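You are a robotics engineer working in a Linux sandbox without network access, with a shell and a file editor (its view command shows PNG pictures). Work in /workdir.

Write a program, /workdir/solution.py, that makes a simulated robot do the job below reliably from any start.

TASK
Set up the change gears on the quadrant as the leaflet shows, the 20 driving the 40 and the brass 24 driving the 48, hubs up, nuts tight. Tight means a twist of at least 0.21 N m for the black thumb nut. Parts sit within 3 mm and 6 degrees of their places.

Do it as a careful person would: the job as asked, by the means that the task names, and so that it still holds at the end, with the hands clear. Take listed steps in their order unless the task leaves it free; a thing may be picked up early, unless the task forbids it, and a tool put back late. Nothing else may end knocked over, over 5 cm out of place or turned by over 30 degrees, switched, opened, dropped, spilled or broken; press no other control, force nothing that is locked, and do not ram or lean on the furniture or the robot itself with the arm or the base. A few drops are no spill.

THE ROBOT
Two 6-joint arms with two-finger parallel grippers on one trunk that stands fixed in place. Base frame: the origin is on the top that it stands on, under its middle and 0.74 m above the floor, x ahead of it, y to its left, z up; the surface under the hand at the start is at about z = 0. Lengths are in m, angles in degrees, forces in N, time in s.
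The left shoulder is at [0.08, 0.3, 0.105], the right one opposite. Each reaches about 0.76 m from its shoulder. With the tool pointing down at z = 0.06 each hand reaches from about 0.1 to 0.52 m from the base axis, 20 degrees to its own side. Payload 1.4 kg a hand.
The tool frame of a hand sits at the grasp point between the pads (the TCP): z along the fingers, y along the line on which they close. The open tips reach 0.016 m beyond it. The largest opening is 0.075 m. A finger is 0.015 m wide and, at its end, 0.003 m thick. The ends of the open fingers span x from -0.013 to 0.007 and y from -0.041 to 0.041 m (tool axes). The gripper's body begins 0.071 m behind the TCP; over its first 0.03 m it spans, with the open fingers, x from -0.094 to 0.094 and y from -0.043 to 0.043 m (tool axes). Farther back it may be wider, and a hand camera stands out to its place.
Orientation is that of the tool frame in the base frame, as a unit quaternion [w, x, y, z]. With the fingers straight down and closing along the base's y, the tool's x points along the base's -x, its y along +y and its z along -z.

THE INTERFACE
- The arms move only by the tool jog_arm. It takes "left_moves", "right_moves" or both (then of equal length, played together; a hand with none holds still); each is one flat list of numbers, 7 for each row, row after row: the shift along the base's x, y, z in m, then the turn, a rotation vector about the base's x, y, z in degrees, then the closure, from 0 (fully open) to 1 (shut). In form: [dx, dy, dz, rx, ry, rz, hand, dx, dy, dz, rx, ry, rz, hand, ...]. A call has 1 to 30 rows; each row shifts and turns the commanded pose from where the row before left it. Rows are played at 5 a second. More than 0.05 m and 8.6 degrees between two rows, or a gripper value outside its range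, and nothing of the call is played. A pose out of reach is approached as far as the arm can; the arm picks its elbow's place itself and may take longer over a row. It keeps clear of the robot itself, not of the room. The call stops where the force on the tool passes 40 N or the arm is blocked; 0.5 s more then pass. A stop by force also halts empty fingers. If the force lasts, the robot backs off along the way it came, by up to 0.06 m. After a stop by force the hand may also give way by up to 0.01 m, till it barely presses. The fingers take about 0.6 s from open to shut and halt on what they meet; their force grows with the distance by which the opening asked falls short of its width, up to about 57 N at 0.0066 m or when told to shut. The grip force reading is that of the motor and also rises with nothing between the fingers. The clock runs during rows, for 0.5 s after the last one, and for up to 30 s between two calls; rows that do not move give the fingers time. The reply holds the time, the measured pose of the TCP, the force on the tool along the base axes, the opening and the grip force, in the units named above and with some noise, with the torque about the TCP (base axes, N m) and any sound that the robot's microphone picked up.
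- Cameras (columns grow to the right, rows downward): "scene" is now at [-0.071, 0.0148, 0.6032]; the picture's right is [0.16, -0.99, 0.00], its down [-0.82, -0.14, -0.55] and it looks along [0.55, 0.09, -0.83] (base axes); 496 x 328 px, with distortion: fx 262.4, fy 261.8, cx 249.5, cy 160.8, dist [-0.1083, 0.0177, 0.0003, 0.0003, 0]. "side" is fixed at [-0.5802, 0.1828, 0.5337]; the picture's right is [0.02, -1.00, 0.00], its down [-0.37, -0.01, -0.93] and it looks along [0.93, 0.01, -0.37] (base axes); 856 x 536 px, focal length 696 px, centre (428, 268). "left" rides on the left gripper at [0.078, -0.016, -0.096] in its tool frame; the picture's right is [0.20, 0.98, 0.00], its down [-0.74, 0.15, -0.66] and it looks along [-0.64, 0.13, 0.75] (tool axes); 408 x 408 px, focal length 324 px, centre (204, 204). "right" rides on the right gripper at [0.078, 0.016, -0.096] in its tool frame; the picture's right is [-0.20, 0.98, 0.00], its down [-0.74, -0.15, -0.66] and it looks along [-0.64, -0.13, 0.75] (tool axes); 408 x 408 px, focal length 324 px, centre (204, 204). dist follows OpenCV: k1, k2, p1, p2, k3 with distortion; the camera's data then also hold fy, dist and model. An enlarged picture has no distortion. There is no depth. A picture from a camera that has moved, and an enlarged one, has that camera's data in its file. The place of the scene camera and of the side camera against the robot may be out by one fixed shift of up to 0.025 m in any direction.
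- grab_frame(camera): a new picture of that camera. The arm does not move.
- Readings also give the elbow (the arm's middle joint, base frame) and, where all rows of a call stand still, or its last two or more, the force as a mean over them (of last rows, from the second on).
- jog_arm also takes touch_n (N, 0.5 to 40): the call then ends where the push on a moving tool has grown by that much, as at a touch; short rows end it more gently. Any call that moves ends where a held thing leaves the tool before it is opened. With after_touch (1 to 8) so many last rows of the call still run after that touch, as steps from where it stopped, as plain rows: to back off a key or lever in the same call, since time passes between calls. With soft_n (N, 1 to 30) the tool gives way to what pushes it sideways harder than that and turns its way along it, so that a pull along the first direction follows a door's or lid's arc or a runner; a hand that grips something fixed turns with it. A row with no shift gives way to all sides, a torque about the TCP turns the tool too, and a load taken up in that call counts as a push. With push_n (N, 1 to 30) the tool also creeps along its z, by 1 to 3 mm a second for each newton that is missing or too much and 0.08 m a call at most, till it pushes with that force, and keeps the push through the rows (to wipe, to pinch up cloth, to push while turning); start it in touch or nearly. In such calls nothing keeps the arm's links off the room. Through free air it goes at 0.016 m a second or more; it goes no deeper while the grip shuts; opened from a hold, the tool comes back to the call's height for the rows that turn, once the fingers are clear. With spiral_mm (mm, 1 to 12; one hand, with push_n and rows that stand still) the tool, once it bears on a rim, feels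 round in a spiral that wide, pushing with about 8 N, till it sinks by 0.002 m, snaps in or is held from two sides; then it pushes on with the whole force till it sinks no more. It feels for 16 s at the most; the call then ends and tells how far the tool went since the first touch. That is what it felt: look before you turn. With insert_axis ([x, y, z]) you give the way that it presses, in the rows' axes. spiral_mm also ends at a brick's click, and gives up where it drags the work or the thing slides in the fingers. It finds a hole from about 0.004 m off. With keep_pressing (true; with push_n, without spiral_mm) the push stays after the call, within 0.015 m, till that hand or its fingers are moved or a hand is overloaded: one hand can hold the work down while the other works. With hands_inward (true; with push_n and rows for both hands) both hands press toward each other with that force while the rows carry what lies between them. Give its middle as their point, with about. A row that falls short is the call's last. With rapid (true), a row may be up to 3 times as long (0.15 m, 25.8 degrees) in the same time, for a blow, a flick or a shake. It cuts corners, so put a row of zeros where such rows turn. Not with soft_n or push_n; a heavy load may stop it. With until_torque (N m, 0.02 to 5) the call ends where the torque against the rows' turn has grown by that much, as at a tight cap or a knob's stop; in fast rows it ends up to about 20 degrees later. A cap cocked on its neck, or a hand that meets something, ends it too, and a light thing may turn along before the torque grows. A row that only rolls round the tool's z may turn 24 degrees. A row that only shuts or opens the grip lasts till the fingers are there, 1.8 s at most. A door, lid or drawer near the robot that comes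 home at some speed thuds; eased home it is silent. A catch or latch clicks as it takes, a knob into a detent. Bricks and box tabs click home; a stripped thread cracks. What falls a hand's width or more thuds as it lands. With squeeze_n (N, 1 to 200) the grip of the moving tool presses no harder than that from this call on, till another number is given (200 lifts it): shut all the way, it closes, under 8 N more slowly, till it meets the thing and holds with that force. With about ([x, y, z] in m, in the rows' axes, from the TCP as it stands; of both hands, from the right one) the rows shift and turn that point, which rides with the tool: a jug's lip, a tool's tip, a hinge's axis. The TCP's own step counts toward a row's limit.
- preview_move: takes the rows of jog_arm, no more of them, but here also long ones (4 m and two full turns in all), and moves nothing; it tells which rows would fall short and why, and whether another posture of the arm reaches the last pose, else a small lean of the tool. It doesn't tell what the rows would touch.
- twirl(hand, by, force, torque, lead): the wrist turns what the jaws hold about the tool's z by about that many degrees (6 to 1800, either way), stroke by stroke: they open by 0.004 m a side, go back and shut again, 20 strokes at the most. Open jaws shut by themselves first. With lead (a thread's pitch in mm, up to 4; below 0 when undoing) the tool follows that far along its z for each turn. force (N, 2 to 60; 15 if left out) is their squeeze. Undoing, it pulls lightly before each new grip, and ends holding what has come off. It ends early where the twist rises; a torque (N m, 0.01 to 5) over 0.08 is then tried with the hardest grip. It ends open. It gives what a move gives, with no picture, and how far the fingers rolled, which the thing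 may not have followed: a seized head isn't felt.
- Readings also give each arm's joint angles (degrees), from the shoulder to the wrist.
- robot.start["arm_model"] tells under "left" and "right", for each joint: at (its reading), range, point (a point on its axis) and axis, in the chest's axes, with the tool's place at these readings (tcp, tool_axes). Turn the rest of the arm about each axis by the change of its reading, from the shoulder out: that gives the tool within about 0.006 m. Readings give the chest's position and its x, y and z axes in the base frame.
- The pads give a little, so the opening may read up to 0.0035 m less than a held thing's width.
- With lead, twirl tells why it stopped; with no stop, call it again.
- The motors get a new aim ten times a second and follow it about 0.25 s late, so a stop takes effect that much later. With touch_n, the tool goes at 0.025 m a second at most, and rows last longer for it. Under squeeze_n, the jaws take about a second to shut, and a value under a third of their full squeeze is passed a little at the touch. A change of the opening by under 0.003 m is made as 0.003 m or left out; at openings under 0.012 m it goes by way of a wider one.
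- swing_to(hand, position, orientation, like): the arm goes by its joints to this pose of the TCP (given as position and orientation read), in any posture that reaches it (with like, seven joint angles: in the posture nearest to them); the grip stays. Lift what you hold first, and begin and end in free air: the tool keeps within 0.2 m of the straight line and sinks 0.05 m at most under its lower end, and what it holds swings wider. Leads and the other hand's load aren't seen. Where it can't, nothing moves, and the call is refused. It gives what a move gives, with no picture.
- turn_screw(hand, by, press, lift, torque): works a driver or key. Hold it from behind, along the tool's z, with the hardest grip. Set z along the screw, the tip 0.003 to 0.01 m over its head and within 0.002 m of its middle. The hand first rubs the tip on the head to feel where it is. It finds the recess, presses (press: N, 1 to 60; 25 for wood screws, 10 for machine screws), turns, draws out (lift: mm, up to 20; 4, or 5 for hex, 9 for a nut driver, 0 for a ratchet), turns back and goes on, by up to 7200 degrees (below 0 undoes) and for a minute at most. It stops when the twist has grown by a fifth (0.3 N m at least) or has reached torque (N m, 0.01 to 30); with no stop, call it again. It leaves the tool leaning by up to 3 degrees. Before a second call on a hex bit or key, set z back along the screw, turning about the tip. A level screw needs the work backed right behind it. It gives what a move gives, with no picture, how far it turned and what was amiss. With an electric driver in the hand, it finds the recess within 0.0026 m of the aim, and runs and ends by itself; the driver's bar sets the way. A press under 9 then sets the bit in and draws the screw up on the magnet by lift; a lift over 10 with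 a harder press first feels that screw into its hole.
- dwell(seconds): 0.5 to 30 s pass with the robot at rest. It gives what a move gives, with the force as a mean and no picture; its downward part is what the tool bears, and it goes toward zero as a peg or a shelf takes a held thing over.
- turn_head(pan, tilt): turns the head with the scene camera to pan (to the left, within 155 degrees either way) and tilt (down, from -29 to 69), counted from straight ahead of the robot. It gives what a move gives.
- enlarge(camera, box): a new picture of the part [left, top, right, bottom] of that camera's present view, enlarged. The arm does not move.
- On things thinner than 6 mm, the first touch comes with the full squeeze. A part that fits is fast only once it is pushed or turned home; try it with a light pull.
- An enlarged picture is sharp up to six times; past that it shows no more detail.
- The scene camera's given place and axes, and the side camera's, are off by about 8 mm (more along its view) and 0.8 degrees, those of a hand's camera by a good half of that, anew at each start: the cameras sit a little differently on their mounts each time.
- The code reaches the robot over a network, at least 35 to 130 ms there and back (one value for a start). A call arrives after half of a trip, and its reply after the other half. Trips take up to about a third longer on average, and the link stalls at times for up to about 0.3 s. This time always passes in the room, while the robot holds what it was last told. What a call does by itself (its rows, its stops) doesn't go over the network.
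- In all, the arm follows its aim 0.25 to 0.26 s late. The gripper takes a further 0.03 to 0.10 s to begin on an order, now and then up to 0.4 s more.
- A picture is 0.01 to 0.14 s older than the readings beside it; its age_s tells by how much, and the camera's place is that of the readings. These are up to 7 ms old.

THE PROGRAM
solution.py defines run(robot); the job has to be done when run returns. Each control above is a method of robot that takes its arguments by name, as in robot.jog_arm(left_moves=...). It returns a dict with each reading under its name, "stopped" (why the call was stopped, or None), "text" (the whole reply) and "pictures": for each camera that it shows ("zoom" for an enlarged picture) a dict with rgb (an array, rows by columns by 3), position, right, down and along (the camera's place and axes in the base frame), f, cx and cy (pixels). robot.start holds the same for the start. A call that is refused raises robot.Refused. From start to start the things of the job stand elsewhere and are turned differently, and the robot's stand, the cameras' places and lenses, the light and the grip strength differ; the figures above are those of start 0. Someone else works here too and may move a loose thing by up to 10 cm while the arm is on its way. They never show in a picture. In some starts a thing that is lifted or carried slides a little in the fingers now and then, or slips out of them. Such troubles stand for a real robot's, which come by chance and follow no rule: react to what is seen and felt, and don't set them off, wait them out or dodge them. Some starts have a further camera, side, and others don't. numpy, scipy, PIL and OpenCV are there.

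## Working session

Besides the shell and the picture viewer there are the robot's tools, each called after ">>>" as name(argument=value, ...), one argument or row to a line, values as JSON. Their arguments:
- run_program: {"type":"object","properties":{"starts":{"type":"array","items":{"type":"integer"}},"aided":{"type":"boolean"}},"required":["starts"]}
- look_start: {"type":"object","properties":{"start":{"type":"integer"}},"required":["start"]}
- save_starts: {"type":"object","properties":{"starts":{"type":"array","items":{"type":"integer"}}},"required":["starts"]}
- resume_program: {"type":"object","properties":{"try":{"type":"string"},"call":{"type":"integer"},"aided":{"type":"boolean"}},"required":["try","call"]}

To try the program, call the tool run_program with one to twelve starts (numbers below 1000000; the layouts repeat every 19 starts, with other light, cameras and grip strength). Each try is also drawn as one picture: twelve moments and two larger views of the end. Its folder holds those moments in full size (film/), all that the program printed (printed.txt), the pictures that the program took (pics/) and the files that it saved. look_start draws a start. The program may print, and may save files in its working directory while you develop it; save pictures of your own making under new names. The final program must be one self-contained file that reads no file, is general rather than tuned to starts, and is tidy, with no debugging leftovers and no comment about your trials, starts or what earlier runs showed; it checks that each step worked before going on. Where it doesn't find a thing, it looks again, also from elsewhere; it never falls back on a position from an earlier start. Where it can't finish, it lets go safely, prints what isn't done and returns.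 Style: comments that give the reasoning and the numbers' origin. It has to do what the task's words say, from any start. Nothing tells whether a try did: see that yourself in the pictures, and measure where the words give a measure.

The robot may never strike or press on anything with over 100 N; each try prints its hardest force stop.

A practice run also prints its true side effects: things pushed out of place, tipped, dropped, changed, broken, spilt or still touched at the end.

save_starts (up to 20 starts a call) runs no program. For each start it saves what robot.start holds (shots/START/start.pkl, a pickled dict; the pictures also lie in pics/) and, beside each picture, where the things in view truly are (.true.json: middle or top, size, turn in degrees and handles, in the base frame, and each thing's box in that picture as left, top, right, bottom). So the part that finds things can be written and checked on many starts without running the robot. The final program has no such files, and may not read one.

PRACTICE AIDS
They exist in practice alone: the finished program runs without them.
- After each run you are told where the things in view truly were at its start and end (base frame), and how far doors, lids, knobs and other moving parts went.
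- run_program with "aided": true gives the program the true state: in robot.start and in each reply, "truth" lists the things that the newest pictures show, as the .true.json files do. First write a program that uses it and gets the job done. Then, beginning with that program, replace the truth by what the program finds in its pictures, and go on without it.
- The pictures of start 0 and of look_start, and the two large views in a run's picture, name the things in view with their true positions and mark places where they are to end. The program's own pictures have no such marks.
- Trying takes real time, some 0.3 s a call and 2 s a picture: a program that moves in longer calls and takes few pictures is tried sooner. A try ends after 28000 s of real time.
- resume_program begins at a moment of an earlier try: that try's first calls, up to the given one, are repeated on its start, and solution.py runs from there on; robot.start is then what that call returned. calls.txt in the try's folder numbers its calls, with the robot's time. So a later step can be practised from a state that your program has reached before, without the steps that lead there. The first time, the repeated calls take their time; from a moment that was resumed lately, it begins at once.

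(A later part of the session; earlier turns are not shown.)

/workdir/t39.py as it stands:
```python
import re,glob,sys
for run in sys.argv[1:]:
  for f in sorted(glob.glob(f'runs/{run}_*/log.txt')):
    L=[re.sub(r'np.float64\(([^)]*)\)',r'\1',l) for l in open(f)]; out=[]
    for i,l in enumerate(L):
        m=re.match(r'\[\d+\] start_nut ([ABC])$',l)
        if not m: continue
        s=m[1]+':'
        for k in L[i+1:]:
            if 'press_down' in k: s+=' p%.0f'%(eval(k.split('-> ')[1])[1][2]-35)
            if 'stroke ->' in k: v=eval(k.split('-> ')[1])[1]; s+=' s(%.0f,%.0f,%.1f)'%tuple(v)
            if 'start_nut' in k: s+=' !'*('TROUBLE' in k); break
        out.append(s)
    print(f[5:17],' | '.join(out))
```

>>> run_program(
  starts=[240,245,255,257,258,259,260,261,263,264,265,273],
)

```text
start 240: the program ran to its end; ended at 2344 s after 1195 calls; force stops 0; side effects: none; picture: runs/030_start240/film.png
truly, at the start (base frame, m): keyed bush middle [0.519, 0.306, 0.022], turned -153.0 degrees; gear washer middle [0.169, 0.114, 0.023], turned -115.0 degrees; keyed bush middle [0.672, 0.221, 0.022], turned 17.0 degrees; gear washer middle [0.149, 0.07, 0.023], turned -115.0 degrees; keyed bush middle [0.395, 0.394, 0.022], turned -108.0 degrees; gear washer middle [0.128, 0.027, 0.023], turned -115.0 degrees; twenty tooth gear middle [0.707, 0.45, 0.01], turned -124.0 degrees; forty tooth gear middle [0.243, 0.393, 0.01], turned -143.0 degrees; twenty-four tooth gear middle [0.569, 0.22, 0.01], turned -71.0 degrees; forty-eight tooth gear middle [0.447, 0.027, 0.01], turned -135.0 degrees; red gear spacer middle [0.243, -0.032, 0.01], turned -136.0 degrees; red gear spacer middle [0.221, -0.099, 0.01], turned 133.0 degrees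; black thumb nut middle [0.302, 0.248, 0.009], turned 1.0 degrees; black thumb nut middle [0.151, -0.092, 0.009], turned 112.0 degrees; black thumb nut middle [0.298, -0.062, 0.009], turned 123.0 degrees; thirty-two tooth gear middle [0.721, 0.311, 0.01], turned -132.0 degrees
truly, at the end (base frame, m): keyed bush middle [0.456, 0.228, 0.056], turned 174.0 degrees; gear washer middle [0.456, 0.229, 0.081], turned -56.0 degrees; keyed bush middle [0.363, 0.137, 0.056], turned 134.0 degrees; gear washer middle [0.403, 0.198, 0.081], turned -26.0 degrees; keyed bush middle [0.403, 0.198, 0.056], turned 175.0 degrees; gear washer middle [0.364, 0.138, 0.081], turned -69.0 degrees; twenty tooth gear middle [0.456, 0.228, 0.048], turned 177.0 degrees; forty tooth gear middle [0.403, 0.198, 0.048], turned 176.0 degrees; twenty-four tooth gear middle [0.403, 0.198, 0.068], turned 177.0 degrees; forty-eight tooth gear middle [0.363, 0.137, 0.068], turned 134.0 degrees; red gear spacer middle [0.363, 0.137, 0.048], turned 133.0 degrees; red gear spacer middle [0.456, 0.228, 0.068], turned 176.0 degrees; black thumb nut middle [0.455, 0.228, 0.093], turned 62.0 degrees; black thumb nut middle [0.364, 0.137, 0.093], turned -131.0 degrees; black thumb nut middle [0.403, 0.198, 0.093], turned -127.0 degrees; gear leaflet middle [0.621, -0.027, 0.133], turned -135.0 degrees
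The change gears are set up and the nuts are tight.

start 245: the program ran to its end; ended at 2606 s after 1439 calls; force stops 0; side effects: none; picture: runs/030_start245/film.png
truly, at the start (base frame, m): keyed bush middle [0.569, 0.409, 0.022], turned -164.0 degrees; gear washer middle [0.252, -0.007, 0.023], turned -142.0 degrees; keyed bush middle [0.617, 0.369, 0.022], turned -144.0 degrees; gear washer middle [0.214, -0.037, 0.023], turned -142.0 degrees; keyed bush middle [0.355, 0.494, 0.022], turned 74.0 degrees; gear washer middle [0.177, -0.067, 0.023], turned -142.0 degrees; twenty tooth gear middle [0.439, 0.365, 0.01], turned 168.0 degrees; forty tooth gear middle [0.638, 0.243, 0.01], turned -36.0 degrees; twenty-four tooth gear middle [0.532, 0.278, 0.01], turned 81.0 degrees; forty-eight tooth gear middle [0.263, -0.154, 0.01], turned -161.0 degrees; red gear spacer middle [0.392, 0.023, 0.01], turned -168.0 degrees; red gear spacer middle [0.087, -0.126, 0.01], turned 57.0 degrees; black thumb nut middle [0.339, 0.106, 0.009], turned -41.0 degrees; black thumb nut middle [0.149, 0.055, 0.009], turned -10.0 degrees; black thumb nut middle [0.54, 0.138, 0.009], turned 167.0 degrees; peg strip middle [0.214, -0.037, 0.012], turned -142.0 degrees
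truly, at the end (base frame, m): keyed bush middle [0.456, 0.228, 0.056], turned -142.0 degrees; gear washer middle [0.456, 0.229, 0.081], turned -68.0 degrees; keyed bush middle [0.403, 0.198, 0.056], turned 158.0 degrees; gear washer middle [0.403, 0.198, 0.081], turned -22.0 degrees; keyed bush middle [0.363, 0.137, 0.056], turned 135.0 degrees; gear washer middle [0.363, 0.138, 0.081], turned -97.0 degrees; twenty tooth gear middle [0.456, 0.228, 0.048], turned -144.0 degrees; forty tooth gear middle [0.403, 0.199, 0.048], turned 155.0 degrees; twenty-four tooth gear middle [0.403, 0.199, 0.068], turned 159.0 degrees; forty-eight tooth gear middle [0.363, 0.137, 0.068], turned 137.0 degrees; red gear spacer middle [0.363, 0.137, 0.048], turned 135.0 degrees; red gear spacer middle [0.456, 0.228, 0.068], turned -144.0 degrees; black thumb nut middle [0.455, 0.228, 0.093], turned 46.0 degrees; black thumb nut middle [0.364, 0.137, 0.093], turned 91.0 degrees; black thumb nut middle [0.403, 0.198, 0.093], turned 167.0 degrees; peg strip middle [0.214, -0.037, 0.012], turned -142.0 degrees
The change gears are set up and the nuts are tight.

start 255: the program ran to its end; ended at 2186 s after 1176 calls; force stops 0; side effects: none; picture: runs/030_start255/film.png
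truly, at the start (base frame, m): keyed bush middle [0.352, 0.537, 0.022], turned -125.0 degrees; gear washer middle [0.313, -0.059, 0.023], turned -163.0 degrees; keyed bush middle [0.462, 0.319, 0.022], turned -95.0 degrees; gear washer middle [0.268, -0.074, 0.023], turned -163.0 degrees; keyed bush middle [0.652, 0.481, 0.022], turned -92.0 degrees; gear washer middle [0.222, -0.088, 0.023], turned -163.0 degrees; twenty tooth gear middle [0.693, 0.424, 0.01], turned 30.0 degrees; forty tooth gear middle [0.328, 0.419, 0.01], turned 17.0 degrees; twenty-four tooth gear middle [0.554, 0.224, 0.01], turned 59.0 degrees; forty-eight tooth gear middle [0.391, 0.035, 0.01], turned 31.0 degrees; red gear spacer middle [0.127, -0.088, 0.01], turned -163.0 degrees; red gear spacer middle [0.333, -0.145, 0.01], turned 83.0 degrees; black thumb nut middle [0.223, 0.134, 0.009], turned -126.0 degrees; black thumb nut middle [0.165, 0.163, 0.009], turned -171.0 degrees; black thumb nut middle [0.108, -0.154, 0.009], turned -148.0 degrees; peg strip middle [0.268, -0.074, 0.012], turned -163.0 degrees
truly, at the end (base frame, m): keyed bush middle [0.403, 0.198, 0.056], turned 162.0 degrees; gear washer middle [0.455, 0.229, 0.081], turned -133.0 degrees; gear washer middle [0.403, 0.198, 0.081], turned -88.0 degrees; keyed bush middle [0.364, 0.137, 0.056], turned 149.0 degrees; gear washer middle [0.364, 0.137, 0.081], turned -118.0 degrees; twenty tooth gear middle [0.456, 0.228, 0.048], turned -178.0 degrees; forty tooth gear middle [0.403, 0.198, 0.048], turned 165.0 degrees; twenty-four tooth gear middle [0.403, 0.198, 0.068], turned 162.0 degrees; forty-eight tooth gear middle [0.364, 0.138, 0.068], turned 151.0 degrees; red gear spacer middle [0.456, 0.228, 0.068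], turned -178.0 degrees; red gear spacer middle [0.364, 0.137, 0.048], turned 149.0 degrees; black thumb nut middle [0.455, 0.228, 0.093], turned -28.0 degrees; black thumb nut middle [0.403, 0.198, 0.093], turned -85.0 degrees; black thumb nut middle [0.364, 0.137, 0.093], turned -26.0 degrees; peg strip middle [0.268, -0.074, 0.012], turned -163.0 degrees; gear leaflet middle [0.598, -0.035, 0.133], turned -137.0 degrees
The change gears are set up and the nuts are tight.

start 257: the program ran to its end; ended at 2468 s after 1234 calls; force stops 0; side effects: none; picture: runs/030_start257/film.png
truly, at the start (base frame, m): keyed bush middle [0.54, 0.357, 0.022], turned -145.0 degrees; gear washer middle [0.289, -0.026, 0.023], turned -148.0 degrees; keyed bush middle [0.333, 0.297, 0.022], turned -54.0 degrees; gear washer middle [0.248, -0.051, 0.023], turned -148.0 degrees; keyed bush middle [0.626, 0.245, 0.022], turned 66.0 degrees; gear washer middle [0.208, -0.077, 0.023], turned -148.0 degrees; twenty tooth gear middle [0.275, 0.396, 0.01], turned -99.0 degrees; forty tooth gear middle [0.697, 0.443, 0.01], turned 5.0 degrees; twenty-four tooth gear middle [0.411, 0.437, 0.01], turned -133.0 degrees; forty-eight tooth gear middle [0.456, 0.055, 0.01], turned -56.0 degrees; red gear spacer middle [0.289, -0.216, 0.01], turned -13.0 degrees; red gear spacer middle [0.376, -0.086, 0.01], turned -40.0 degrees; black thumb nut middle [0.228, 0.044, 0.009], turned 96.0 degrees; black thumb nut middle [0.104, -0.152, 0.009], turned 165.0 degrees; black thumb nut middle [0.136, -0.056, 0.009], turned 140.0 degrees; peg strip middle [0.248, -0.051, 0.012], turned -148.0 degrees
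truly, at the end (base frame, m): keyed bush middle [0.403, 0.198, 0.056], turned -179.0 degrees; gear washer middle [0.455, 0.229, 0.081], turned -133.0 degrees; keyed bush middle [0.456, 0.228, 0.056], turned 171.0 degrees; gear washer middle [0.402, 0.198, 0.081], turned -13.0 degrees; keyed bush middle [0.363, 0.137, 0.056], turned 138.0 degrees; gear washer middle [0.364, 0.137, 0.081], turned -103.0 degrees; twenty tooth gear middle [0.456, 0.228, 0.048], turned 172.0 degrees; forty tooth gear middle [0.403, 0.199, 0.048], turned 179.0 degrees; twenty-four tooth gear middle [0.403, 0.198, 0.068], turned -180.0 degrees; forty-eight tooth gear middle [0.364, 0.137, 0.068], turned 142.0 degrees; red gear spacer middle [0.456, 0.228, 0.068], turned 172.0 degrees; red gear spacer middle [0.363, 0.137, 0.048], turned 138.0 degrees; black thumb nut middle [0.455, 0.228, 0.093], turned -138.0 degrees; black thumb nut middle [0.364, 0.137, 0.093], turned -35.0 degrees; black thumb nut middle [0.403, 0.198, 0.093], turned -76.0 degrees; peg strip middle [0.248, -0.051, 0.012], turned -148.0 degrees
The change gears are set up and the nuts are tight.

start 258: the program ran to its end; ended at 2620 s after 1400 calls; force stops 0; side effects: none; picture: runs/030_start258/film.png
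truly, at the start (base frame, m): keyed bush middle [0.641, 0.401, 0.022], turned 117.0 degrees; gear washer middle [0.195, 0.056, 0.023], turned -149.0 degrees; keyed bush middle [0.198, 0.235, 0.022], turned -21.0 degrees; gear washer middle [0.154, 0.031, 0.023], turned -149.0 degrees; keyed bush middle [0.313, 0.255, 0.022], turned -40.0 degrees; gear washer middle [0.113, 0.006, 0.023], turned -149.0 degrees; twenty tooth gear middle [0.54, 0.299, 0.01], turned 34.0 degrees; forty tooth gear middle [0.492, 0.103, 0.01], turned -150.0 degrees; twenty-four tooth gear middle [0.495, 0.376, 0.01], turned 42.0 degrees; forty-eight tooth gear middle [0.313, -0.274, 0.01], turned 99.0 degrees; red gear spacer middle [0.45, -0.003, 0.01], turned -126.0 degrees; red gear spacer middle [0.304, 0.072, 0.01], turned -135.0 degrees; black thumb nut middle [0.218, -0.181, 0.009], turned -63.0 degrees; black thumb nut middle [0.311, 0.401, 0.009], turned -96.0 degrees; black thumb nut middle [0.356, 0.028, 0.009], turned 147.0 degrees; gear leaflet middle [0.643, -0.004, 0.133], turned -135.0 degrees
truly, at the end (base frame, m): keyed bush middle [0.364, 0.137, 0.056], turned 151.0 degrees; gear washer middle [0.456, 0.228, 0.081], turned -134.0 degrees; keyed bush middle [0.403, 0.198, 0.056], turned -179.0 degrees; gear washer middle [0.403, 0.199, 0.081], turned -29.0 degrees; keyed bush middle [0.455, 0.228, 0.056], turned -159.0 degrees; gear washer middle [0.364, 0.137, 0.081], turned -104.0 degrees; twenty tooth gear middle [0.455, 0.228, 0.048], turned -159.0 degrees; forty tooth gear middle [0.403, 0.197, 0.048], turned -177.0 degrees; twenty-four tooth gear middle [0.403, 0.198, 0.068], turned -180.0 degrees; forty-eight tooth gear middle [0.364, 0.137, 0.068],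 turned 149.0 degrees; red gear spacer middle [0.455, 0.228, 0.068], turned -159.0 degrees; red gear spacer middle [0.364, 0.137, 0.048], turned 150.0 degrees; black thumb nut middle [0.364, 0.137, 0.093], turned 32.0 degrees; black thumb nut middle [0.403, 0.198, 0.093], turned -62.0 degrees; black thumb nut middle [0.455, 0.228, 0.093], turned -113.0 degrees; peg strip middle [0.154, 0.032, 0.012], turned -149.0 degrees
Trouble: the 20-tooth gear is not seen in the hand
Trouble: the fingers did not get hold of the 20-tooth gear
Trouble: the 20-tooth gear is not where it was
The change gears are set up and the nuts are tight.

start 259: the program ran to its end; ended at 2461 s after 1302 calls; force stops 0; side effects: none; picture: runs/030_start259/film.png
truly, at the start (base frame, m): keyed bush middle [0.519, 0.306, 0.022], turned -153.0 degrees; gear washer middle [0.169, 0.114, 0.023], turned -115.0 degrees; keyed bush middle [0.672, 0.221, 0.022], turned 17.0 degrees; gear washer middle [0.149, 0.07, 0.023], turned -115.0 degrees; keyed bush middle [0.395, 0.394, 0.022], turned -108.0 degrees; gear washer middle [0.128, 0.027, 0.023], turned -115.0 degrees; twenty tooth gear middle [0.707, 0.45, 0.01], turned -124.0 degrees; forty tooth gear middle [0.243, 0.393, 0.01], turned -143.0 degrees; twenty-four tooth gear middle [0.569, 0.22, 0.01], turned -71.0 degrees; forty-eight tooth gear middle [0.447, 0.027, 0.01], turned -135.0 degrees; red gear spacer middle [0.243, -0.032, 0.01], turned -136.0 degrees; red gear spacer middle [0.221, -0.099, 0.01], turned 133.0 degrees; black thumb nut middle [0.302, 0.248, 0.009], turned 1.0 degrees; black thumb nut middle [0.151, -0.092, 0.009], turned 112.0 degrees; black thumb nut middle [0.298, -0.062, 0.009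], turned 123.0 degrees; thirty-two tooth gear middle [0.721, 0.311, 0.01], turned -132.0 degrees
truly, at the end (base frame, m): keyed bush middle [0.456, 0.228, 0.056], turned -173.0 degrees; gear washer middle [0.456, 0.229, 0.081], turned -56.0 degrees; keyed bush middle [0.364, 0.137, 0.056], turned 153.0 degrees; gear washer middle [0.403, 0.199, 0.081], turned -8.0 degrees; keyed bush middle [0.403, 0.198, 0.056], turned -180.0 degrees; gear washer middle [0.364, 0.138, 0.081], turned -71.0 degrees; twenty tooth gear middle [0.456, 0.228, 0.048], turned -173.0 degrees; forty tooth gear middle [0.404, 0.198, 0.048], turned 180.0 degrees; twenty-four tooth gear middle [0.403, 0.198, 0.068], turned -180.0 degrees; forty-eight tooth gear middle [0.364, 0.138, 0.068], turned 156.0 degrees; red gear spacer middle [0.364, 0.138, 0.048], turned 151.0 degrees; red gear spacer middle [0.456, 0.228, 0.068], turned -175.0 degrees; black thumb nut middle [0.455, 0.228, 0.093], turned 50.0 degrees; black thumb nut middle [0.364, 0.137, 0.093], turned -129.0 degrees; black thumb nut middle [0.403, 0.198, 0.093], turned -128.0 degrees; gear leaflet middle [0.621, -0.027, 0.133], turned -135.0 degrees
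Trouble: the 20-tooth gear sticks on stud A
The change gears are set up and the nuts are tight.

start 260: the program ran to its end; ended at 2484 s after 1299 calls; force stops 0; side effects: none; picture: runs/030_start260/film.png
truly, at the start (base frame, m): keyed bush middle [0.54, 0.21, 0.022], turned 60.0 degrees; gear washer middle [0.205, 0.097, 0.023], turned -131.0 degrees; keyed bush middle [0.281, 0.418, 0.022], turned 167.0 degrees; gear washer middle [0.173, 0.061, 0.023], turned -131.0 degrees; keyed bush middle [0.474, 0.471, 0.022], turned 90.0 degrees; gear washer middle [0.141, 0.025, 0.023], turned -131.0 degrees; twenty tooth gear middle [0.525, 0.118, 0.01], turned 162.0 degrees; forty tooth gear middle [0.692, 0.437, 0.01], turned 107.0 degrees; twenty-four tooth gear middle [0.486, 0.325, 0.01], turned -173.0 degrees; forty-eight tooth gear middle [0.414, 0.027, 0.01], turned -170.0 degrees; red gear spacer middle [0.185, -0.042, 0.01], turned -151.0 degrees; red gear spacer middle [0.273, -0.131, 0.01], turned 104.0 degrees; black thumb nut middle [0.375, -0.172, 0.009], turned -141.0 degrees; black thumb nut middle [0.332, -0.056, 0.009], turned 108.0 degrees; black thumb nut middle [0.243, 0.274, 0.009], turned -100.0 degrees; gear leaflet middle [0.642, -0.004, 0.133], turned -135.0 degrees
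truly, at the end (base frame, m): keyed bush middle [0.456, 0.228, 0.056], turned 159.0 degrees; gear washer middle [0.456, 0.229, 0.081], turned -41.0 degrees; keyed bush middle [0.403, 0.198, 0.056], turned 150.0 degrees; gear washer middle [0.403, 0.199, 0.081], turned 3.0 degrees; keyed bush middle [0.364, 0.137, 0.056], turned 139.0 degrees; gear washer middle [0.363, 0.137, 0.081], turned -87.0 degrees; twenty tooth gear middle [0.456, 0.228, 0.048], turned 160.0 degrees; forty tooth gear middle [0.403, 0.199, 0.048], turned 149.0 degrees; twenty-four tooth gear middle [0.403, 0.199, 0.068], turned 149.0 degrees; forty-eight tooth gear middle [0.364, 0.137, 0.068], turned 142.0 degrees; red gear spacer middle [0.456, 0.228, 0.068], turned 160.0 degrees; black thumb nut middle [0.364, 0.137, 0.093], turned -8.0 degrees; black thumb nut middle [0.403, 0.198, 0.093], turned -144.0 degrees; black thumb nut middle [0.455, 0.228, 0.093], turned -47.0 degrees; peg strip middle [0.173, 0.061, 0.012], turned -131.0 degrees
Trouble: the fingers did not get hold of the 20-tooth gear
Trouble: the 20-tooth gear is not where it was
The change gears are set up and the nuts are tight.

start 261: the program ran to its end; ended at 2262 s after 1155 calls; force stops 0; side effects: none; picture: runs/030_start261/film.png
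truly, at the start (base frame, m): keyed bush middle [0.619, 0.342, 0.022], turned -138.0 degrees; gear washer middle [0.252, 0.009, 0.023], turned -138.0 degrees; keyed bush middle [0.349, 0.519, 0.022], turned 77.0 degrees; gear washer middle [0.217, -0.023, 0.023], turned -138.0 degrees; keyed bush middle [0.553, 0.353, 0.022], turned -142.0 degrees; gear washer middle [0.181, -0.055, 0.023], turned -138.0 degrees; twenty tooth gear middle [0.716, 0.473, 0.01], turned -163.0 degrees; forty tooth gear middle [0.575, 0.466, 0.01], turned 168.0 degrees; twenty-four tooth gear middle [0.56, 0.178, 0.01], turned 156.0 degrees; forty-eight tooth gear middle [0.258, 0.251, 0.01], turned 31.0 degrees; red gear spacer middle [0.34, 0.083, 0.01], turned -24.0 degrees; red gear spacer middle [0.418, -0.029, 0.01], turned 28.0 degrees; black thumb nut middle [0.493, 0.056, 0.009], turned 58.0 degrees; black thumb nut middle [0.346, 0.368, 0.009], turned -152.0 degrees; black thumb nut middle [0.203, 0.169, 0.009], turned -156.0 degrees; peg strip middle [0.217, -0.023, 0.012], turned -138.0 degrees
truly, at the end (base frame, m): keyed bush middle [0.403, 0.198, 0.056], turned 164.0 degrees; gear washer middle [0.455, 0.229, 0.081], turned -47.0 degrees; keyed bush middle [0.364, 0.137, 0.056], turned 134.0 degrees; gear washer middle [0.403, 0.199, 0.081], turned -16.0 degrees; keyed bush middle [0.455, 0.228, 0.056], turned 174.0 degrees; gear washer middle [0.363, 0.138, 0.081], turned -93.0 degrees; twenty tooth gear middle [0.455, 0.229, 0.048], turned 173.0 degrees; forty tooth gear middle [0.403, 0.197, 0.048], turned 163.0 degrees; twenty-four tooth gear middle [0.403, 0.198, 0.068], turned 162.0 degrees; forty-eight tooth gear middle [0.364, 0.137, 0.068], turned 135.0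 degrees; red gear spacer middle [0.364, 0.137, 0.048], turned 135.0 degrees; red gear spacer middle [0.455, 0.228, 0.068], turned 175.0 degrees; black thumb nut middle [0.455, 0.228, 0.093], turned 147.0 degrees; black thumb nut middle [0.364, 0.137, 0.093], turned -144.0 degrees; black thumb nut middle [0.403, 0.198, 0.093], turned -73.0 degrees; peg strip middle [0.216, -0.022, 0.012], turned -137.0 degrees
Trouble: the nut is not where it was
The change gears are set up and the nuts are tight.

start 263: the program ran to its end; ended at 3056 s after 1553 calls; force stops 0; side effects: none; picture: runs/030_start263/film.png
truly, at the start (base frame, m): keyed bush middle [0.629, 0.195, 0.022], turned -61.0 degrees; gear washer middle [0.234, 0.05, 0.023], turned -137.0 degrees; keyed bush middle [0.366, 0.489, 0.022], turned -18.0 degrees; gear washer middle [0.199, 0.017, 0.023], turned -137.0 degrees; keyed bush middle [0.308, 0.242, 0.022], turned 162.0 degrees; gear washer middle [0.164, -0.015, 0.023], turned -137.0 degrees; twenty tooth gear middle [0.435, 0.338, 0.01], turned 10.0 degrees; forty tooth gear middle [0.636, 0.459, 0.01], turned -169.0 degrees; twenty-four tooth gear middle [0.525, 0.234, 0.01], turned 64.0 degrees; forty-eight tooth gear middle [0.482, 0.099, 0.01], turned 99.0 degrees; red gear spacer middle [0.217, -0.166, 0.01], turned 91.0 degrees; red gear spacer middle [0.275, 0.129, 0.01], turned -49.0 degrees; black thumb nut middle [0.346, 0.018, 0.009], turned -10.0 degrees; black thumb nut middle [0.304, 0.085, 0.009], turned 127.0 degrees; black thumb nut middle [0.336, -0.221, 0.009], turned -21.0 degrees; thirty-two tooth gear middle [0.721, 0.311, 0.01], turned -132.0 degrees
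truly, at the end (base frame, m): keyed bush middle [0.403, 0.198, 0.056], turned 151.0 degrees; gear washer middle [0.456, 0.229, 0.081], turned -47.0 degrees; keyed bush middle [0.363, 0.137, 0.056], turned -116.0 degrees; gear washer middle [0.404, 0.198, 0.081], turned -3.0 degrees; keyed bush middle [0.456, 0.228, 0.056], turned 171.0 degrees; gear washer middle [0.364, 0.138, 0.081], turned -92.0 degrees; twenty tooth gear middle [0.456, 0.228, 0.048], turned 174.0 degrees; forty tooth gear middle [0.404, 0.198, 0.048], turned 152.0 degrees; twenty-four tooth gear middle [0.403, 0.198, 0.068], turned 152.0 degrees; forty-eight tooth gear middle [0.363, 0.137, 0.068], turned -115.0 degrees; red gear spacer middle [0.456, 0.228, 0.068], turned 171.0 degrees; red gear spacer middle [0.363, 0.137, 0.048], turned -118.0 degrees; black thumb nut middle [0.403, 0.198, 0.093], turned 113.0 degrees; black thumb nut middle [0.455, 0.228, 0.093], turned -63.0 degrees; black thumb nut middle [0.364, 0.137, 0.093], turned 117.0 degrees; peg strip middle [0.198, 0.018, 0.012], turned -137.0 degrees
Trouble: the left arm stopped in row 21 (left hand): the held thing left the tool; the commanded pose is now the measured one
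Trouble: the left arm stopped in row 24 (left hand): the held thing left the tool; the commanded pose is now the measured one
Trouble: something is in the way on the table
Trouble: the left arm stopped in row 10 (left hand): the held thing left the tool; the commanded pose is now the measured one
The change gears are set up and the nuts are tight.

start 264: the program ran to its end; ended at 2483 s after 1340 calls; force stops 0; side effects: none; picture: runs/030_start264/film.png
truly, at the start (base frame, m): keyed bush middle [0.569, 0.409, 0.022], turned -164.0 degrees; gear washer middle [0.252, -0.007, 0.023], turned -142.0 degrees; keyed bush middle [0.617, 0.369, 0.022], turned -144.0 degrees; gear washer middle [0.214, -0.037, 0.023], turned -142.0 degrees; keyed bush middle [0.355, 0.494, 0.022], turned 74.0 degrees; gear washer middle [0.177, -0.067, 0.023], turned -142.0 degrees; twenty tooth gear middle [0.439, 0.365, 0.01], turned 168.0 degrees; forty tooth gear middle [0.638, 0.243, 0.01], turned -36.0 degrees; twenty-four tooth gear middle [0.532, 0.278, 0.01], turned 81.0 degrees; forty-eight tooth gear middle [0.263, -0.154, 0.01], turned -161.0 degrees; red gear spacer middle [0.392, 0.023, 0.01], turned -168.0 degrees; red gear spacer middle [0.087, -0.126, 0.01], turned 57.0 degrees; black thumb nut middle [0.339, 0.106, 0.009], turned -41.0 degrees; black thumb nut middle [0.149, 0.055, 0.009], turned -10.0 degrees; black thumb nut middle [0.54, 0.138, 0.009], turned 167.0 degrees; peg strip middle [0.214, -0.037, 0.012], turned -142.0 degrees
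truly, at the end (base frame, m): keyed bush middle [0.456, 0.228, 0.056], turned 167.0 degrees; gear washer middle [0.456, 0.229, 0.081], turned -67.0 degrees; keyed bush middle [0.403, 0.198, 0.056], turned 162.0 degrees; gear washer middle [0.403, 0.199, 0.081], turned -37.0 degrees; keyed bush middle [0.363, 0.137, 0.056], turned 134.0 degrees; gear washer middle [0.363, 0.137, 0.081], turned -95.0 degrees; twenty tooth gear middle [0.456, 0.229, 0.048], turned 167.0 degrees; forty tooth gear middle [0.403, 0.198, 0.048], turned 164.0 degrees; twenty-four tooth gear middle [0.403, 0.198, 0.068], turned 163.0 degrees; forty-eight tooth gear middle [0.364, 0.137, 0.068], turned 136.0 degrees; red gear spacer middle [0.364, 0.137, 0.048], turned 134.0 degrees; red gear spacer middle [0.456, 0.228, 0.068], turned 169.0 degrees; black thumb nut middle [0.455, 0.228, 0.093], turned 36.0 degrees; black thumb nut middle [0.364, 0.137, 0.093], turned 100.0 degrees; black thumb nut middle [0.403, 0.198, 0.093], turned 176.0 degrees; peg strip middle [0.213, -0.036, 0.012], turned -142.0 degrees
Trouble: the bush is not where it was
The change gears are set up and the nuts are tight.

start 265: the program ran to its end; ended at 1718 s after 923 calls; force stops 0; side effects: none; picture: runs/030_start265/film.png
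truly, at the start (base frame, m): keyed bush middle [0.407, 0.308, 0.022], turned -105.0 degrees; gear washer middle [0.183, 0.078, 0.023], turned -126.0 degrees; keyed bush middle [0.454, 0.256, 0.022], turned -64.0 degrees; gear washer middle [0.155, 0.039, 0.023], turned -126.0 degrees; keyed bush middle [0.485, 0.601, 0.022], turned -48.0 degrees; gear washer middle [0.127, 0.0, 0.023], turned -126.0 degrees; twenty tooth gear middle [0.422, 0.498, 0.01], turned -44.0 degrees; forty tooth gear middle [0.534, 0.42, 0.01], turned 66.0 degrees; twenty-four tooth gear middle [0.27, 0.345, 0.01], turned 144.0 degrees; forty-eight tooth gear middle [0.339, 0.019, 0.01], turned 52.0 degrees; red gear spacer middle [0.134, 0.141, 0.01], turned -37.0 degrees; red gear spacer middle [0.25, -0.077, 0.01], turned -24.0 degrees; black thumb nut middle [0.467, 0.199, 0.009], turned -30.0 degrees; black thumb nut middle [0.118, 0.225, 0.009], turned 167.0 degrees; black thumb nut middle [0.253, -0.291, 0.009], turned -174.0 degrees; thirty-two tooth gear middle [0.651, 0.311, 0.01], turned -132.0 degrees
truly, at the end (base frame, m): keyed bush middle [0.385, 0.228, 0.056], turned 178.0 degrees; gear washer middle [0.385, 0.229, 0.081], turned -52.0 degrees; keyed bush middle [0.332, 0.198, 0.056], turned 169.0 degrees; gear washer middle [0.332, 0.198, 0.081], turned -6.0 degrees; keyed bush middle [0.293, 0.137, 0.056], turned 83.0 degrees; gear washer middle [0.293, 0.138, 0.081], turned -81.0 degrees; twenty tooth gear middle [0.385, 0.228, 0.048], turned 178.0 degrees; forty tooth gear middle [0.332, 0.198, 0.048], turned 167.0 degrees; twenty-four tooth gear middle [0.332, 0.199, 0.068], turned 168.0 degrees; forty-eight tooth gear middle [0.293, 0.138, 0.068], turned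 80.0 degrees; red gear spacer middle [0.293, 0.138, 0.048], turned 81.0 degrees; red gear spacer middle [0.385, 0.228, 0.068], turned 178.0 degrees; black thumb nut middle [0.385, 0.228, 0.093], turned 31.0 degrees; black thumb nut middle [0.118, 0.225, 0.009], turned 167.0 degrees; black thumb nut middle [0.253, -0.291, 0.009], turned -174.0 degrees; gear leaflet middle [0.515, -0.062, 0.133], turned -137.0 degrees
Trouble: the nut needs the other hand
Trouble: the nut needs the other hand
Trouble: neither hand can get at the nut
Trouble: neither hand can get at the nut
Trouble: neither hand can get at the nut
Trouble: neither hand can get at the nut
Trouble: neither hand can get at the nut
Trouble: neither hand can get at the nut
Trouble: neither hand can get at the nut
Trouble: neither hand can get at the nut
Trouble: neither hand can get at the nut
Trouble: neither hand can get at the nut
Trouble: neither hand can get at the nut
Trouble: neither hand can get at the nut
Trouble: neither hand can get at the nut
Stopped: all attempts at one step failed
Not done: nut on stud B, nut on stud C

start 273: the program ran to its end; ended at 2370 s after 1236 calls; force stops 0; side effects: none; picture: runs/030_start273/film.png
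truly, at the start (base frame, m): keyed bush middle [0.552, 0.3, 0.022], turned 102.0 degrees; gear washer middle [0.22, 0.095, 0.023], turned -116.0 degrees; keyed bush middle [0.377, 0.324, 0.022], turned -86.0 degrees; gear washer middle [0.199, 0.051, 0.023], turned -116.0 degrees; keyed bush middle [0.456, 0.36, 0.022], turned 82.0 degrees; gear washer middle [0.178, 0.008, 0.023], turned -116.0 degrees; twenty tooth gear middle [0.49, 0.108, 0.01], turned -84.0 degrees; forty tooth gear middle [0.583, 0.409, 0.01], turned -37.0 degrees; twenty-four tooth gear middle [0.359, 0.49, 0.01], turned 125.0 degrees; forty-eight tooth gear middle [0.376, -0.026, 0.01], turned -119.0 degrees; red gear spacer middle [0.295, 0.031, 0.01], turned 46.0 degrees; red gear spacer middle [0.154, -0.1, 0.01], turned -146.0 degrees; black thumb nut middle [0.291, 0.251, 0.009], turned 17.0 degrees; black thumb nut middle [0.197, -0.261, 0.009], turned -94.0 degrees; black thumb nut middle [0.283, -0.18, 0.009], turned -77.0 degrees; peg strip middle [0.199, 0.051, 0.012], turned -116.0 degrees
truly, at the end (base frame, m): keyed bush middle [0.364, 0.137, 0.056], turned 149.0 degrees; gear washer middle [0.455, 0.228, 0.081], turned -56.0 degrees; keyed bush middle [0.456, 0.228, 0.056], turned -174.0 degrees; gear washer middle [0.403, 0.198, 0.081], turned -12.0 degrees; keyed bush middle [0.403, 0.198, 0.056], turned 163.0 degrees; gear washer middle [0.364, 0.137, 0.081], turned -72.0 degrees; twenty tooth gear middle [0.456, 0.228, 0.048], turned -173.0 degrees; forty tooth gear middle [0.403, 0.198, 0.048], turned 163.0 degrees; twenty-four tooth gear middle [0.403, 0.198, 0.068], turned 163.0 degrees; forty-eight tooth gear middle [0.363, 0.137, 0.068], turned 150.0 degrees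; red gear spacer middle [0.364, 0.137, 0.048], turned 150.0 degrees; red gear spacer middle [0.456, 0.228, 0.068], turned -175.0 degrees; black thumb nut middle [0.455, 0.228, 0.093], turned 73.0 degrees; black thumb nut middle [0.364, 0.137, 0.093], turned 84.0 degrees; black thumb nut middle [0.403, 0.198, 0.093], turned 45.0 degrees; peg strip middle [0.199, 0.052, 0.012], turned -116.0 degrees
The change gears are set up and the nuts are tight.
```

```bash
cd /workdir; python3 t39.py 030; grep -n "=====" runs/030_start265/log.txt | tail -3; n=$(grep -n "===== nut B" runs/030_start265/log.txt | head -1 | cut -d: -f1); tail -n +$n runs/030_start265/log.txt | sed 's/np.float64//g' | cut -c1-260 | head -50
```

```text
030_start240 A: p61 p57 s(0,0,56.1) | B: p58 s(1,1,57.7) | C: p57 s(1,-0,55.6)
030_start245 A: p57 s(-1,1,56.8) | B: p62 p58 s(-1,-1,57.3) | C: p59 s(-0,0,58.0)
030_start255 A: p58 s(0,-2,57.2) | B: p58 s(1,-2,57.0) | C: p57 s(-0,-1,55.9)
030_start257 A: p56 s(-1,-0,54.6) | B: p58 s(-0,-0,56.9) | C: p58 s(-0,1,56.9)
030_start258 A: p63 p59 s(0,-2,57.5) | B: p59 s(1,1,58.0) | C: p58 s(-0,-0,57.3)
030_start259 A: p58 s(-1,-1,56.8) | B: p58 s(0,0,57.2) | C: p58 s(1,-0,57.3)
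030_start260 A: p58 s(1,-1,57.2) | B: p57 s(-0,-0,57.0) | C: p58 s(1,-1,57.3)
030_start261 A: p57 s(1,-0,55.8) | B: p58 s(1,-0,57.3) | C: p58 s(1,-0,56.6)
030_start263 A: p58 s(0,1,56.8) | B: p59 s(0,1,57.9) | C: p58 s(1,0,56.5)
030_start264 A: p57 s(-1,-1,56.1) | B: p58 s(-1,1,56.9) | C: p59 s(-0,1,57.8)
030_start265 A: p58 s(1,-2,56.9)
030_start273 A: p58 s(0,-1,58.1) | B: p58 s(0,-0,57.1) | C: p57 s(1,0,56.6)
467:[909] ===== nut B t 1700.7
475:[913] ===== nut B t 1705.2
483:[917] ===== nut B t 1709.8
[816] ===== nut B t 1545.0
[816] plan -> ('nut', [114.2, 204.9, 0.0], 0, False, 'left', 'direct', False, 'q', [-22.0, -3.0, 142.0, 64.0, 11.0, -20.0], 'pitch', 25, 'lean', -25)
[821]   v132 nut share 0.40 [0.4, 0.1, 5.1, 0.0, -0.0, 0.4] sd [0.1, 0.1, 2.0, 0.2, 0.3, 0.4] rng -2.3 0.1s
[821] examine -> ('trim', [2.2, 2.3, -4.8])
[821] plan -> ('nut', [114.2, 204.9, 0.0], 0, False, 'left', 'direct', False, 'q', [-24.0, -4.0, 142.0, 64.0, 12.0, -22.0], 'pitch', 25, 'lean', -25)
[822] PREVIEW 87 38 left hand would fall short: row 23, 24, 25, 26, 27, 28, 29, 30 (row 23: the arm would meet the robot's body; short by 0.003 m and 0.0 degrees; another posture of the arm reaches the last pose)
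[822] plan -> ('nut', [114.2, 204.9, 0.0], 0, False, 'left', 'direct', False, 'q', [-12.0, -9.0, 146.0, 63.0, 15.0, -30.0], 'pitch', 25, 'lean', -25)
[823] PREVIEW 88 38 left hand would fall short: row 17, 18, 19, 20 (row 17: the arm would meet the robot's body; short by 0.007 m and 0.0 degrees; another posture of the arm reaches the last pose)
[823] plan -> ('nut', [114.2, 204.9, 0.0], 0, False, 'left', 'direct', False, 'q', [-35.0, -1.0, 139.0, 65.0, 8.0, -14.0], 'pitch', 25, 'lean', -25)
[824] PREVIEW 89 39 left hand would fall short: row 24, 25, 26, 27, 28, 29, 30 (row 24: the arm would meet the robot's body; short by 0.006 m and 0.0 degrees; another posture of the arm reaches the last pose)
[824] plan -> ('nut', [114.2, 204.9, 0.0], 0, False, 'left', 'direct', False, 'q', [-52.0, 12.0, 133.0, 69.0, 3.0, -2.0], 'pitch', 35, 'lean', -35)
[825] PREVIEW 90 40 left hand would fall short: row 15, 16, 17, 18, 19, 20, 26, 27, 28, 29, 30 (row 15: the arm would meet the robot's body; short by 0.007 m and 0.0 degrees; another posture of the arm reaches the last pose)
[825] plan -> ('nut', [114.2, 204.9, 0.0], 0, False, 'left', 'direct', False, 'q', [-64.0, 12.0, 133.0, 69.0, -2.0, 5.0], 'pitch', 35, 'lean', -35)
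[826] PREVIEW 91 40 left hand would fall short: row 13, 14, 15, 16, 17, 18, 19, 20, 25, 26, 27, 28, 29, 30 (row 13: the arm would meet the robot's body; short by 0.007 m and 0.0 degrees; another posture of the arm reaches the last pose)
[826] plan -> ('nut', [114.2, 204.9, 0.0], 0, False, 'right', 'direct', False, 'q', [80.0, 34.0, 92.0, 12.0, -16.0, -17.0], 'pitch', 44, 'lean', 44)
[826] PRINT Trouble: the nut needs the other hand
[826] free_hand ('left', [136.6, 206.9, 77.8], None, 41.8)
[827] free_hand -> left
[827] ===== nut B t 1559.0
[827] plan -> ('nut', [114.2, 204.9, 0.0], 0, False, 'right', 'direct', False, 'q', [80.0, 34.0, 92.0, 12.0, -16.0, -17.0], 'pitch', 44, 'lean', 44)
[837]   v0 fingers share 0.70 [-2.6, 2.6, 0.2, 0.1, -0.1, -0.3] sd [0.2, 0.1, 0.3, 0.2, 0.2, 0.2] rng 0.0 0.2s
[838]   v133 plate share 0.42 [3.3, -2.9, 3.5, 1.6, 2.0, -0.3] sd [0.3, 0.5, 0.4, 0.1, 0.0, 0.0] rng -0.0 1.5s
[841]   v0 fingers share 0.72 [0.1, -0.1, -0.2, 0.0, -0.2, -0.3] sd [0.2, 0.1, 0.3, 0.2, 0.2, 0.2] rng -0.0 0.2s
[842]   v134 plate share 0.37 [-2.1, -0.5, 2.0, -0.4, -0.1, 0.0] sd [0.5, 0.2, 0.4, 0.0, 0.0, 0.0] rng -0.0 1.3s
[845]   v0 fingers share 0.67 [-0.1, -0.1, -0.1, 0.3, -0.1, -0.2] sd [0.2, 0.1, 0.3, 0.2, 0.2, 0.2] rng -0.0 0.2s
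[846]   v135 plate share 0.34 [-1.3, 1.9, 3.8, -0.2, -1.0, -0.1] sd [0.6, 0.2, 0.2, 0.0, 0.0, 0.0] rng -0.0 1.5s
[850]   v0 fingers share 0.62 [-0.0, 0.0, 0.4, 0.2, -0.2, -0.0] sd [0.2, 0.1, 0.3, 0.2, 0.2, 0.2] rng 0.0 0.2s
[851]   v136 plate share 0.33 [0.7, -0.9, -2.5, 0.5, 0.3, -0.2] sd [0.3, 0.5, 0.2, 0.0, 0.0, 0.0] rng 0.0 1.3s
[854]   v0 fingers share 0.67 [-0.3, -0.0, 1.1, -0.1, -0.2, 0.2] sd [0.2, 0.1, 0.3, 0.2, 0.2, 0.2] rng 0.0 0.2s
[855]   v137 plate share 0.39 [0.4, -1.4, -3.4, 0.1, -0.0, 0.1] sd [0.1, 0.7, 0.3, 0.0, 0.0, 0.0] rng 0.0 1.2s
[855] calibrate -> ('right', [-0.3, 0.3, -0.1, -0.1, 1.9, -1.8], [-15.3, -15.7, -3.4, 1.9, -2.1, -0.7], [-0.13, 0.33, 0.4], 'resid', [[0.0, -0.6, 0.5, -0.0, -0.2, -0.1], [-0.2, -0.5, 3.2, -0.4, 0.0, 0.3], [-1.8, -2.7, 1.8, 0.5, 0.2, 0.9], [0.1, 0.1, -0.4, 0.1,
[861]   v138 nut share 0.57 [0.9, -2.5, -0.9, 0.7, 0.2, -0.0] sd [0.3, 1.6, 0.9, 0.1, 0.1, 1.1] rng -0.8 0.2s
[861] examine -> ('trim', [1.7, -1.0, -6.5])
[861] plan -> ('nut', [114.2, 204.9, 0.0], 0, False, 'right', 'direct', False, 'q', [79.0, 32.0, 93.0, 14.0, -19.0, -17.0], 'pitch', 44, 'lean', 44)
[862] PREVIEW 99 46 right hand would fall short: row 15, 16, 17, 18, 19, 20 (row 15: the arm would meet the robot's body; short by 0.005 m and 0.0 degrees; another posture of the arm reaches the last pose)
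[862] plan -> ('nut', [114.2, 204.9, 0.0], 0, False, 'right', 'direct', False, 'q', [75.0, 42.0, 74.0, 38.0, -39.0, -49.0], 'pitch', 44, 'lean', 44)
[863] PREVIEW 100 47 right hand would fall short: row 18, 19, 20 (row 18: the arm would meet the robot's body; short by 0.004 m and 0.0 degrees; another posture of the arm reaches the last pose)
[863] plan -> ('nut', [114.2, 204.9, 0.0], 0, False, 'right', 'direct', False, 'q', [69.0, 49.0, 69.0, 52.0, -36.0, 109.0], 'pitch', 35, 'lean', -35)
[864] PREVIEW 101 48 right hand would fall short: row 21, 22, 23, 24, 25, 26, 27, 28, 29, 30 (row 21: the arm would meet the robot's body; short by 0.004 m and 0.0 degrees; another posture of the arm reaches the last pose)
[864] plan -> None
[864] PRINT Trouble: the nut needs the other hand
[864] free_hand ('left', [81.9, 560.5, 223.1], None, 55.800000000000004)
[865] free_hand -> left
[865] free_hand ('right', [126.9, 164.8, 76.8], None, 42.0)
[866] free_hand -> right
[869] ===== nut B t 1645.0
[869] plan -> None
[869] drag TROUBLE neither hand can get at the nut
[869] PRINT Trouble: neither hand can get at the nut
[869] free_hand ('left', [81.5, 561.3, 224.3], None, 69.8)
```

View /workdir/runs/030_start265/film.png

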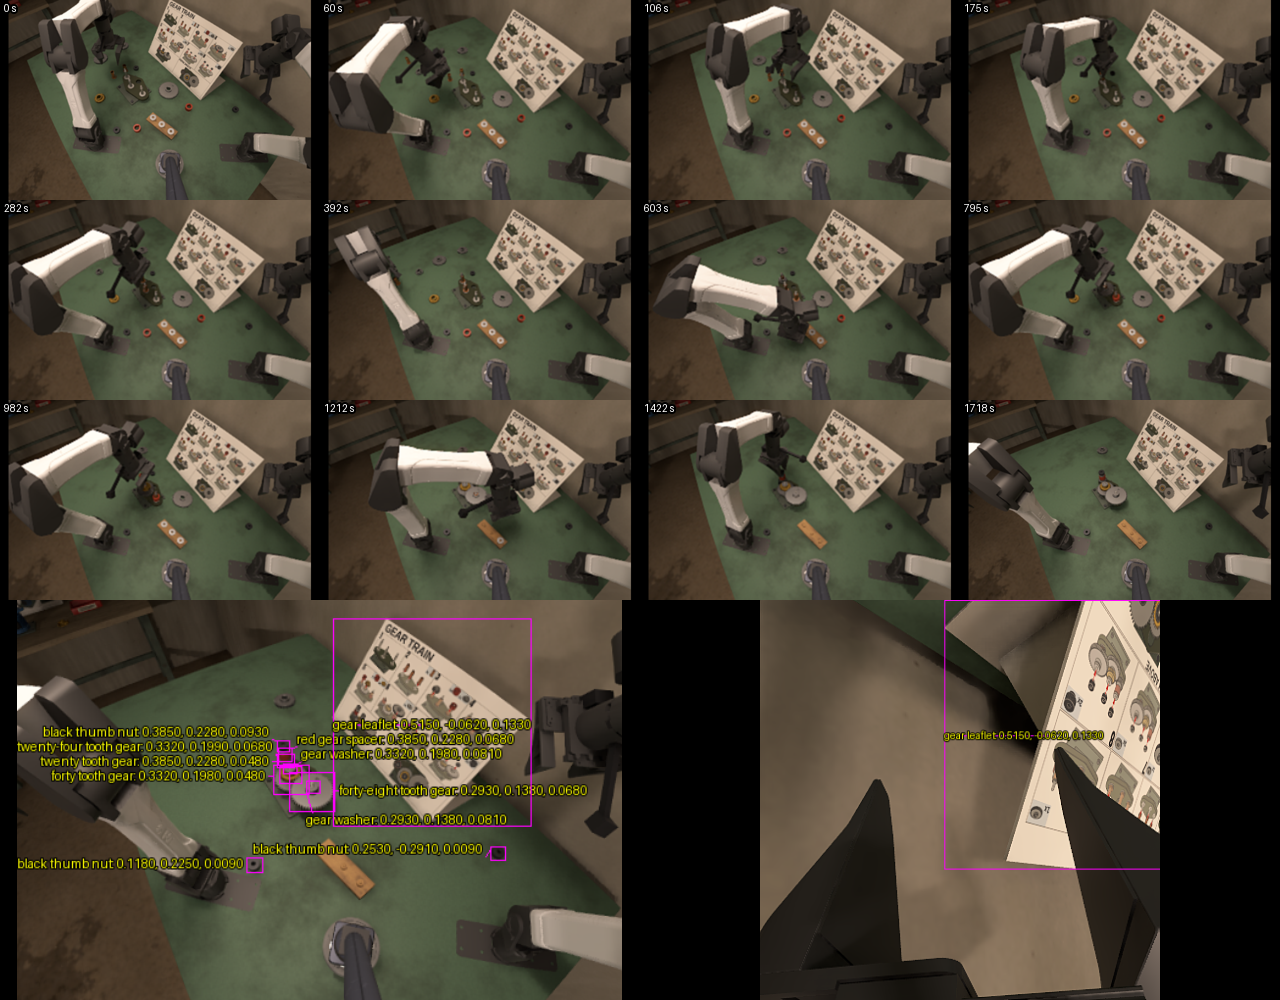

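```bash
cd /workdir; for d in runs/*_start*; do s=${d##*start}; s=${s%%_*}; if [ $((s % 19)) = 18 ] && [ -f $d/log.txt ]; then echo "== $d $(tail -1 $d/printed.txt | cut -c1-60)"; grep -n "plan -> ('nut', \[1[01][0-9]\.[0-9], 2[0-9][0-9]" -A3 $d/log.txt | sed 's/np.float64//g' | grep -v " v[0-9]" | cut -c1-250 | head -12; fi; done
```

```text
== runs/019_start132 TypeError: print() got an unexpected keyword argument 'file'
== runs/020_start151 Not done: nut on stud B, nut on stud C
== runs/022_start170 Not done: nut on stud B, nut on stud C
388:[742] plan -> ('nut', [116.8, 233.7, 0.0], 0, False, 'right', 'direct', False, 'q', [79.0, 44.0, 70.0, 40.0, -24.0, -39.0], 'pitch', 35)
--
404:[772] plan -> ('nut', [116.8, 233.7, 0.0], 0, False, 'right', 'direct', False, 'q', [78.0, 42.0, 71.0, 41.0, -26.0, -39.0], 'pitch', 35)
405-[773] guarded -> True
406:[773] plan -> ('nut', [116.8, 233.7, 0.0], 0, False, 'right', 'direct', False, 'q', [79.0, 32.0, 93.0, 14.0, -19.0, -17.0], 'pitch', 44)
407-[774] guarded -> True
408:[774] plan -> ('nut', [116.8, 233.7, 0.0], 0, False, 'right', 'direct', False, 'q', [83.0, 28.0, 105.0, -2.0, -3.0, 1.0], 'pitch', 50)
409-[775] guarded -> True
410-[775] plan -> None
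411-[775] PRINT Trouble: the nut needs the other hand
== runs/024_start189 Not done: nut on stud A, nut on stud B, nut on stud C
== runs/025_start189 Not done: nut on stud C
825:[1383] plan -> ('nut', [116.8, 206.5, 0.0], 0, False, 'left', 'direct', False, 'q', [-21.0, -4.0, 143.0, 64.0, 11.0, -21.0], 'pitch', 25, 'lean', -25)
828-[1387] examine -> ('trim', [2.3, 3.1, -8.1])
829:[1387] plan -> ('nut', [116.8, 206.5, 0.0], 0, False, 'left', 'direct', False, 'q', [-23.0, -5.0, 142.0, 65.0, 12.0, -23.0], 'pitch', 25, 'lean', -25)
830-[1388] guarded -> False
832-[1401] take -> ('opening', 27.2, 'held', [-8.0, -0.6, 20.3], 'tilt', (24.4))
== runs/027_start227 The change gears are set up and the nuts are tight.
== runs/030_start265 Not done: nut on stud B, nut on stud C
343:[816] plan -> ('nut', [114.2, 204.9, 0.0], 0, False, 'left', 'direct', False, 'q', [-22.0, -3.0, 142.0, 64.0, 11.0, -20.0], 'pitch', 25, 'lean', -25)
345-[821] examine -> ('trim', [2.2, 2.3, -4.8])
346:[821] plan -> ('nut', [114.2, 204.9, 0.0], 0, False, 'left', 'direct', False, 'q', [-24.0, -4.0, 142.0, 64.0, 12.0, -22.0], 'pitch', 25, 'lean', -25)
347-[822] PREVIEW 87 38 left hand would fall short: row 23, 24, 25, 26, 27, 28, 29, 30 (row 23: the arm would meet the robot's body; short by 0.003 m and 0.0 degrees; another posture of the arm reaches the last pose)
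348:[822] plan -> ('nut', [114.2, 204.9, 0.0], 0, False, 'left', 'direct', False, 'q', [-12.0, -9.0, 146.0, 63.0, 15.0, -30.0], 'pitch', 25, 'lean', -25)
349-[823] PREVIEW 88 38 left hand would fall short: row 17, 18, 19, 20 (row 17: the arm would meet the robot's body; short by 0.007 m and 0.0 degrees; another posture of the arm reaches the last pose)
350:[823] plan -> ('nut', [114.2, 204.9, 0.0], 0, False, 'left', 'direct', False, 'q', [-35.0, -1.0, 139.0, 65.0, 8.0, -14.0], 'pitch', 25, 'lean', -25)
351-[824] PREVIEW 89 39 left hand would fall short: row 24, 25, 26, 27, 28, 29, 30 (row 24: the arm would meet the robot's body; short by 0.006 m and 0.0 degrees; another posture of the arm reaches the last pose)
352:[824] plan -> ('nut', [114.2, 204.9, 0.0], 0, False, 'left', 'direct', False, 'q', [-52.0, 12.0, 133.0, 69.0, 3.0, -2.0], 'pitch', 35, 'lean', -35)
353-[825] PREVIEW 90 40 left hand would fall short: row 15, 16, 17, 18, 19, 20, 26, 27, 28, 29, 30 (row 15: the arm would meet the robot's body; short by 0.007 m and 0.0 degrees; another posture of the arm reaches the last pose)
354:[825] plan -> ('nut', [114.2, 204.9, 0.0], 0, False, 'left', 'direct', False, 'q', [-64.0, 12.0, 133.0, 69.0, -2.0, 5.0], 'pitch', 35, 'lean', -35)
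355-[826] PREVIEW 91 40 left hand would fall short: row 13, 14, 15, 16, 17, 18, 19, 20, 25, 26, 27, 28, 29, 30 (row 13: the arm would meet the robot's body; short by 0.007 m and 0.0 degrees; another posture of the arm reaches the last pose)
```

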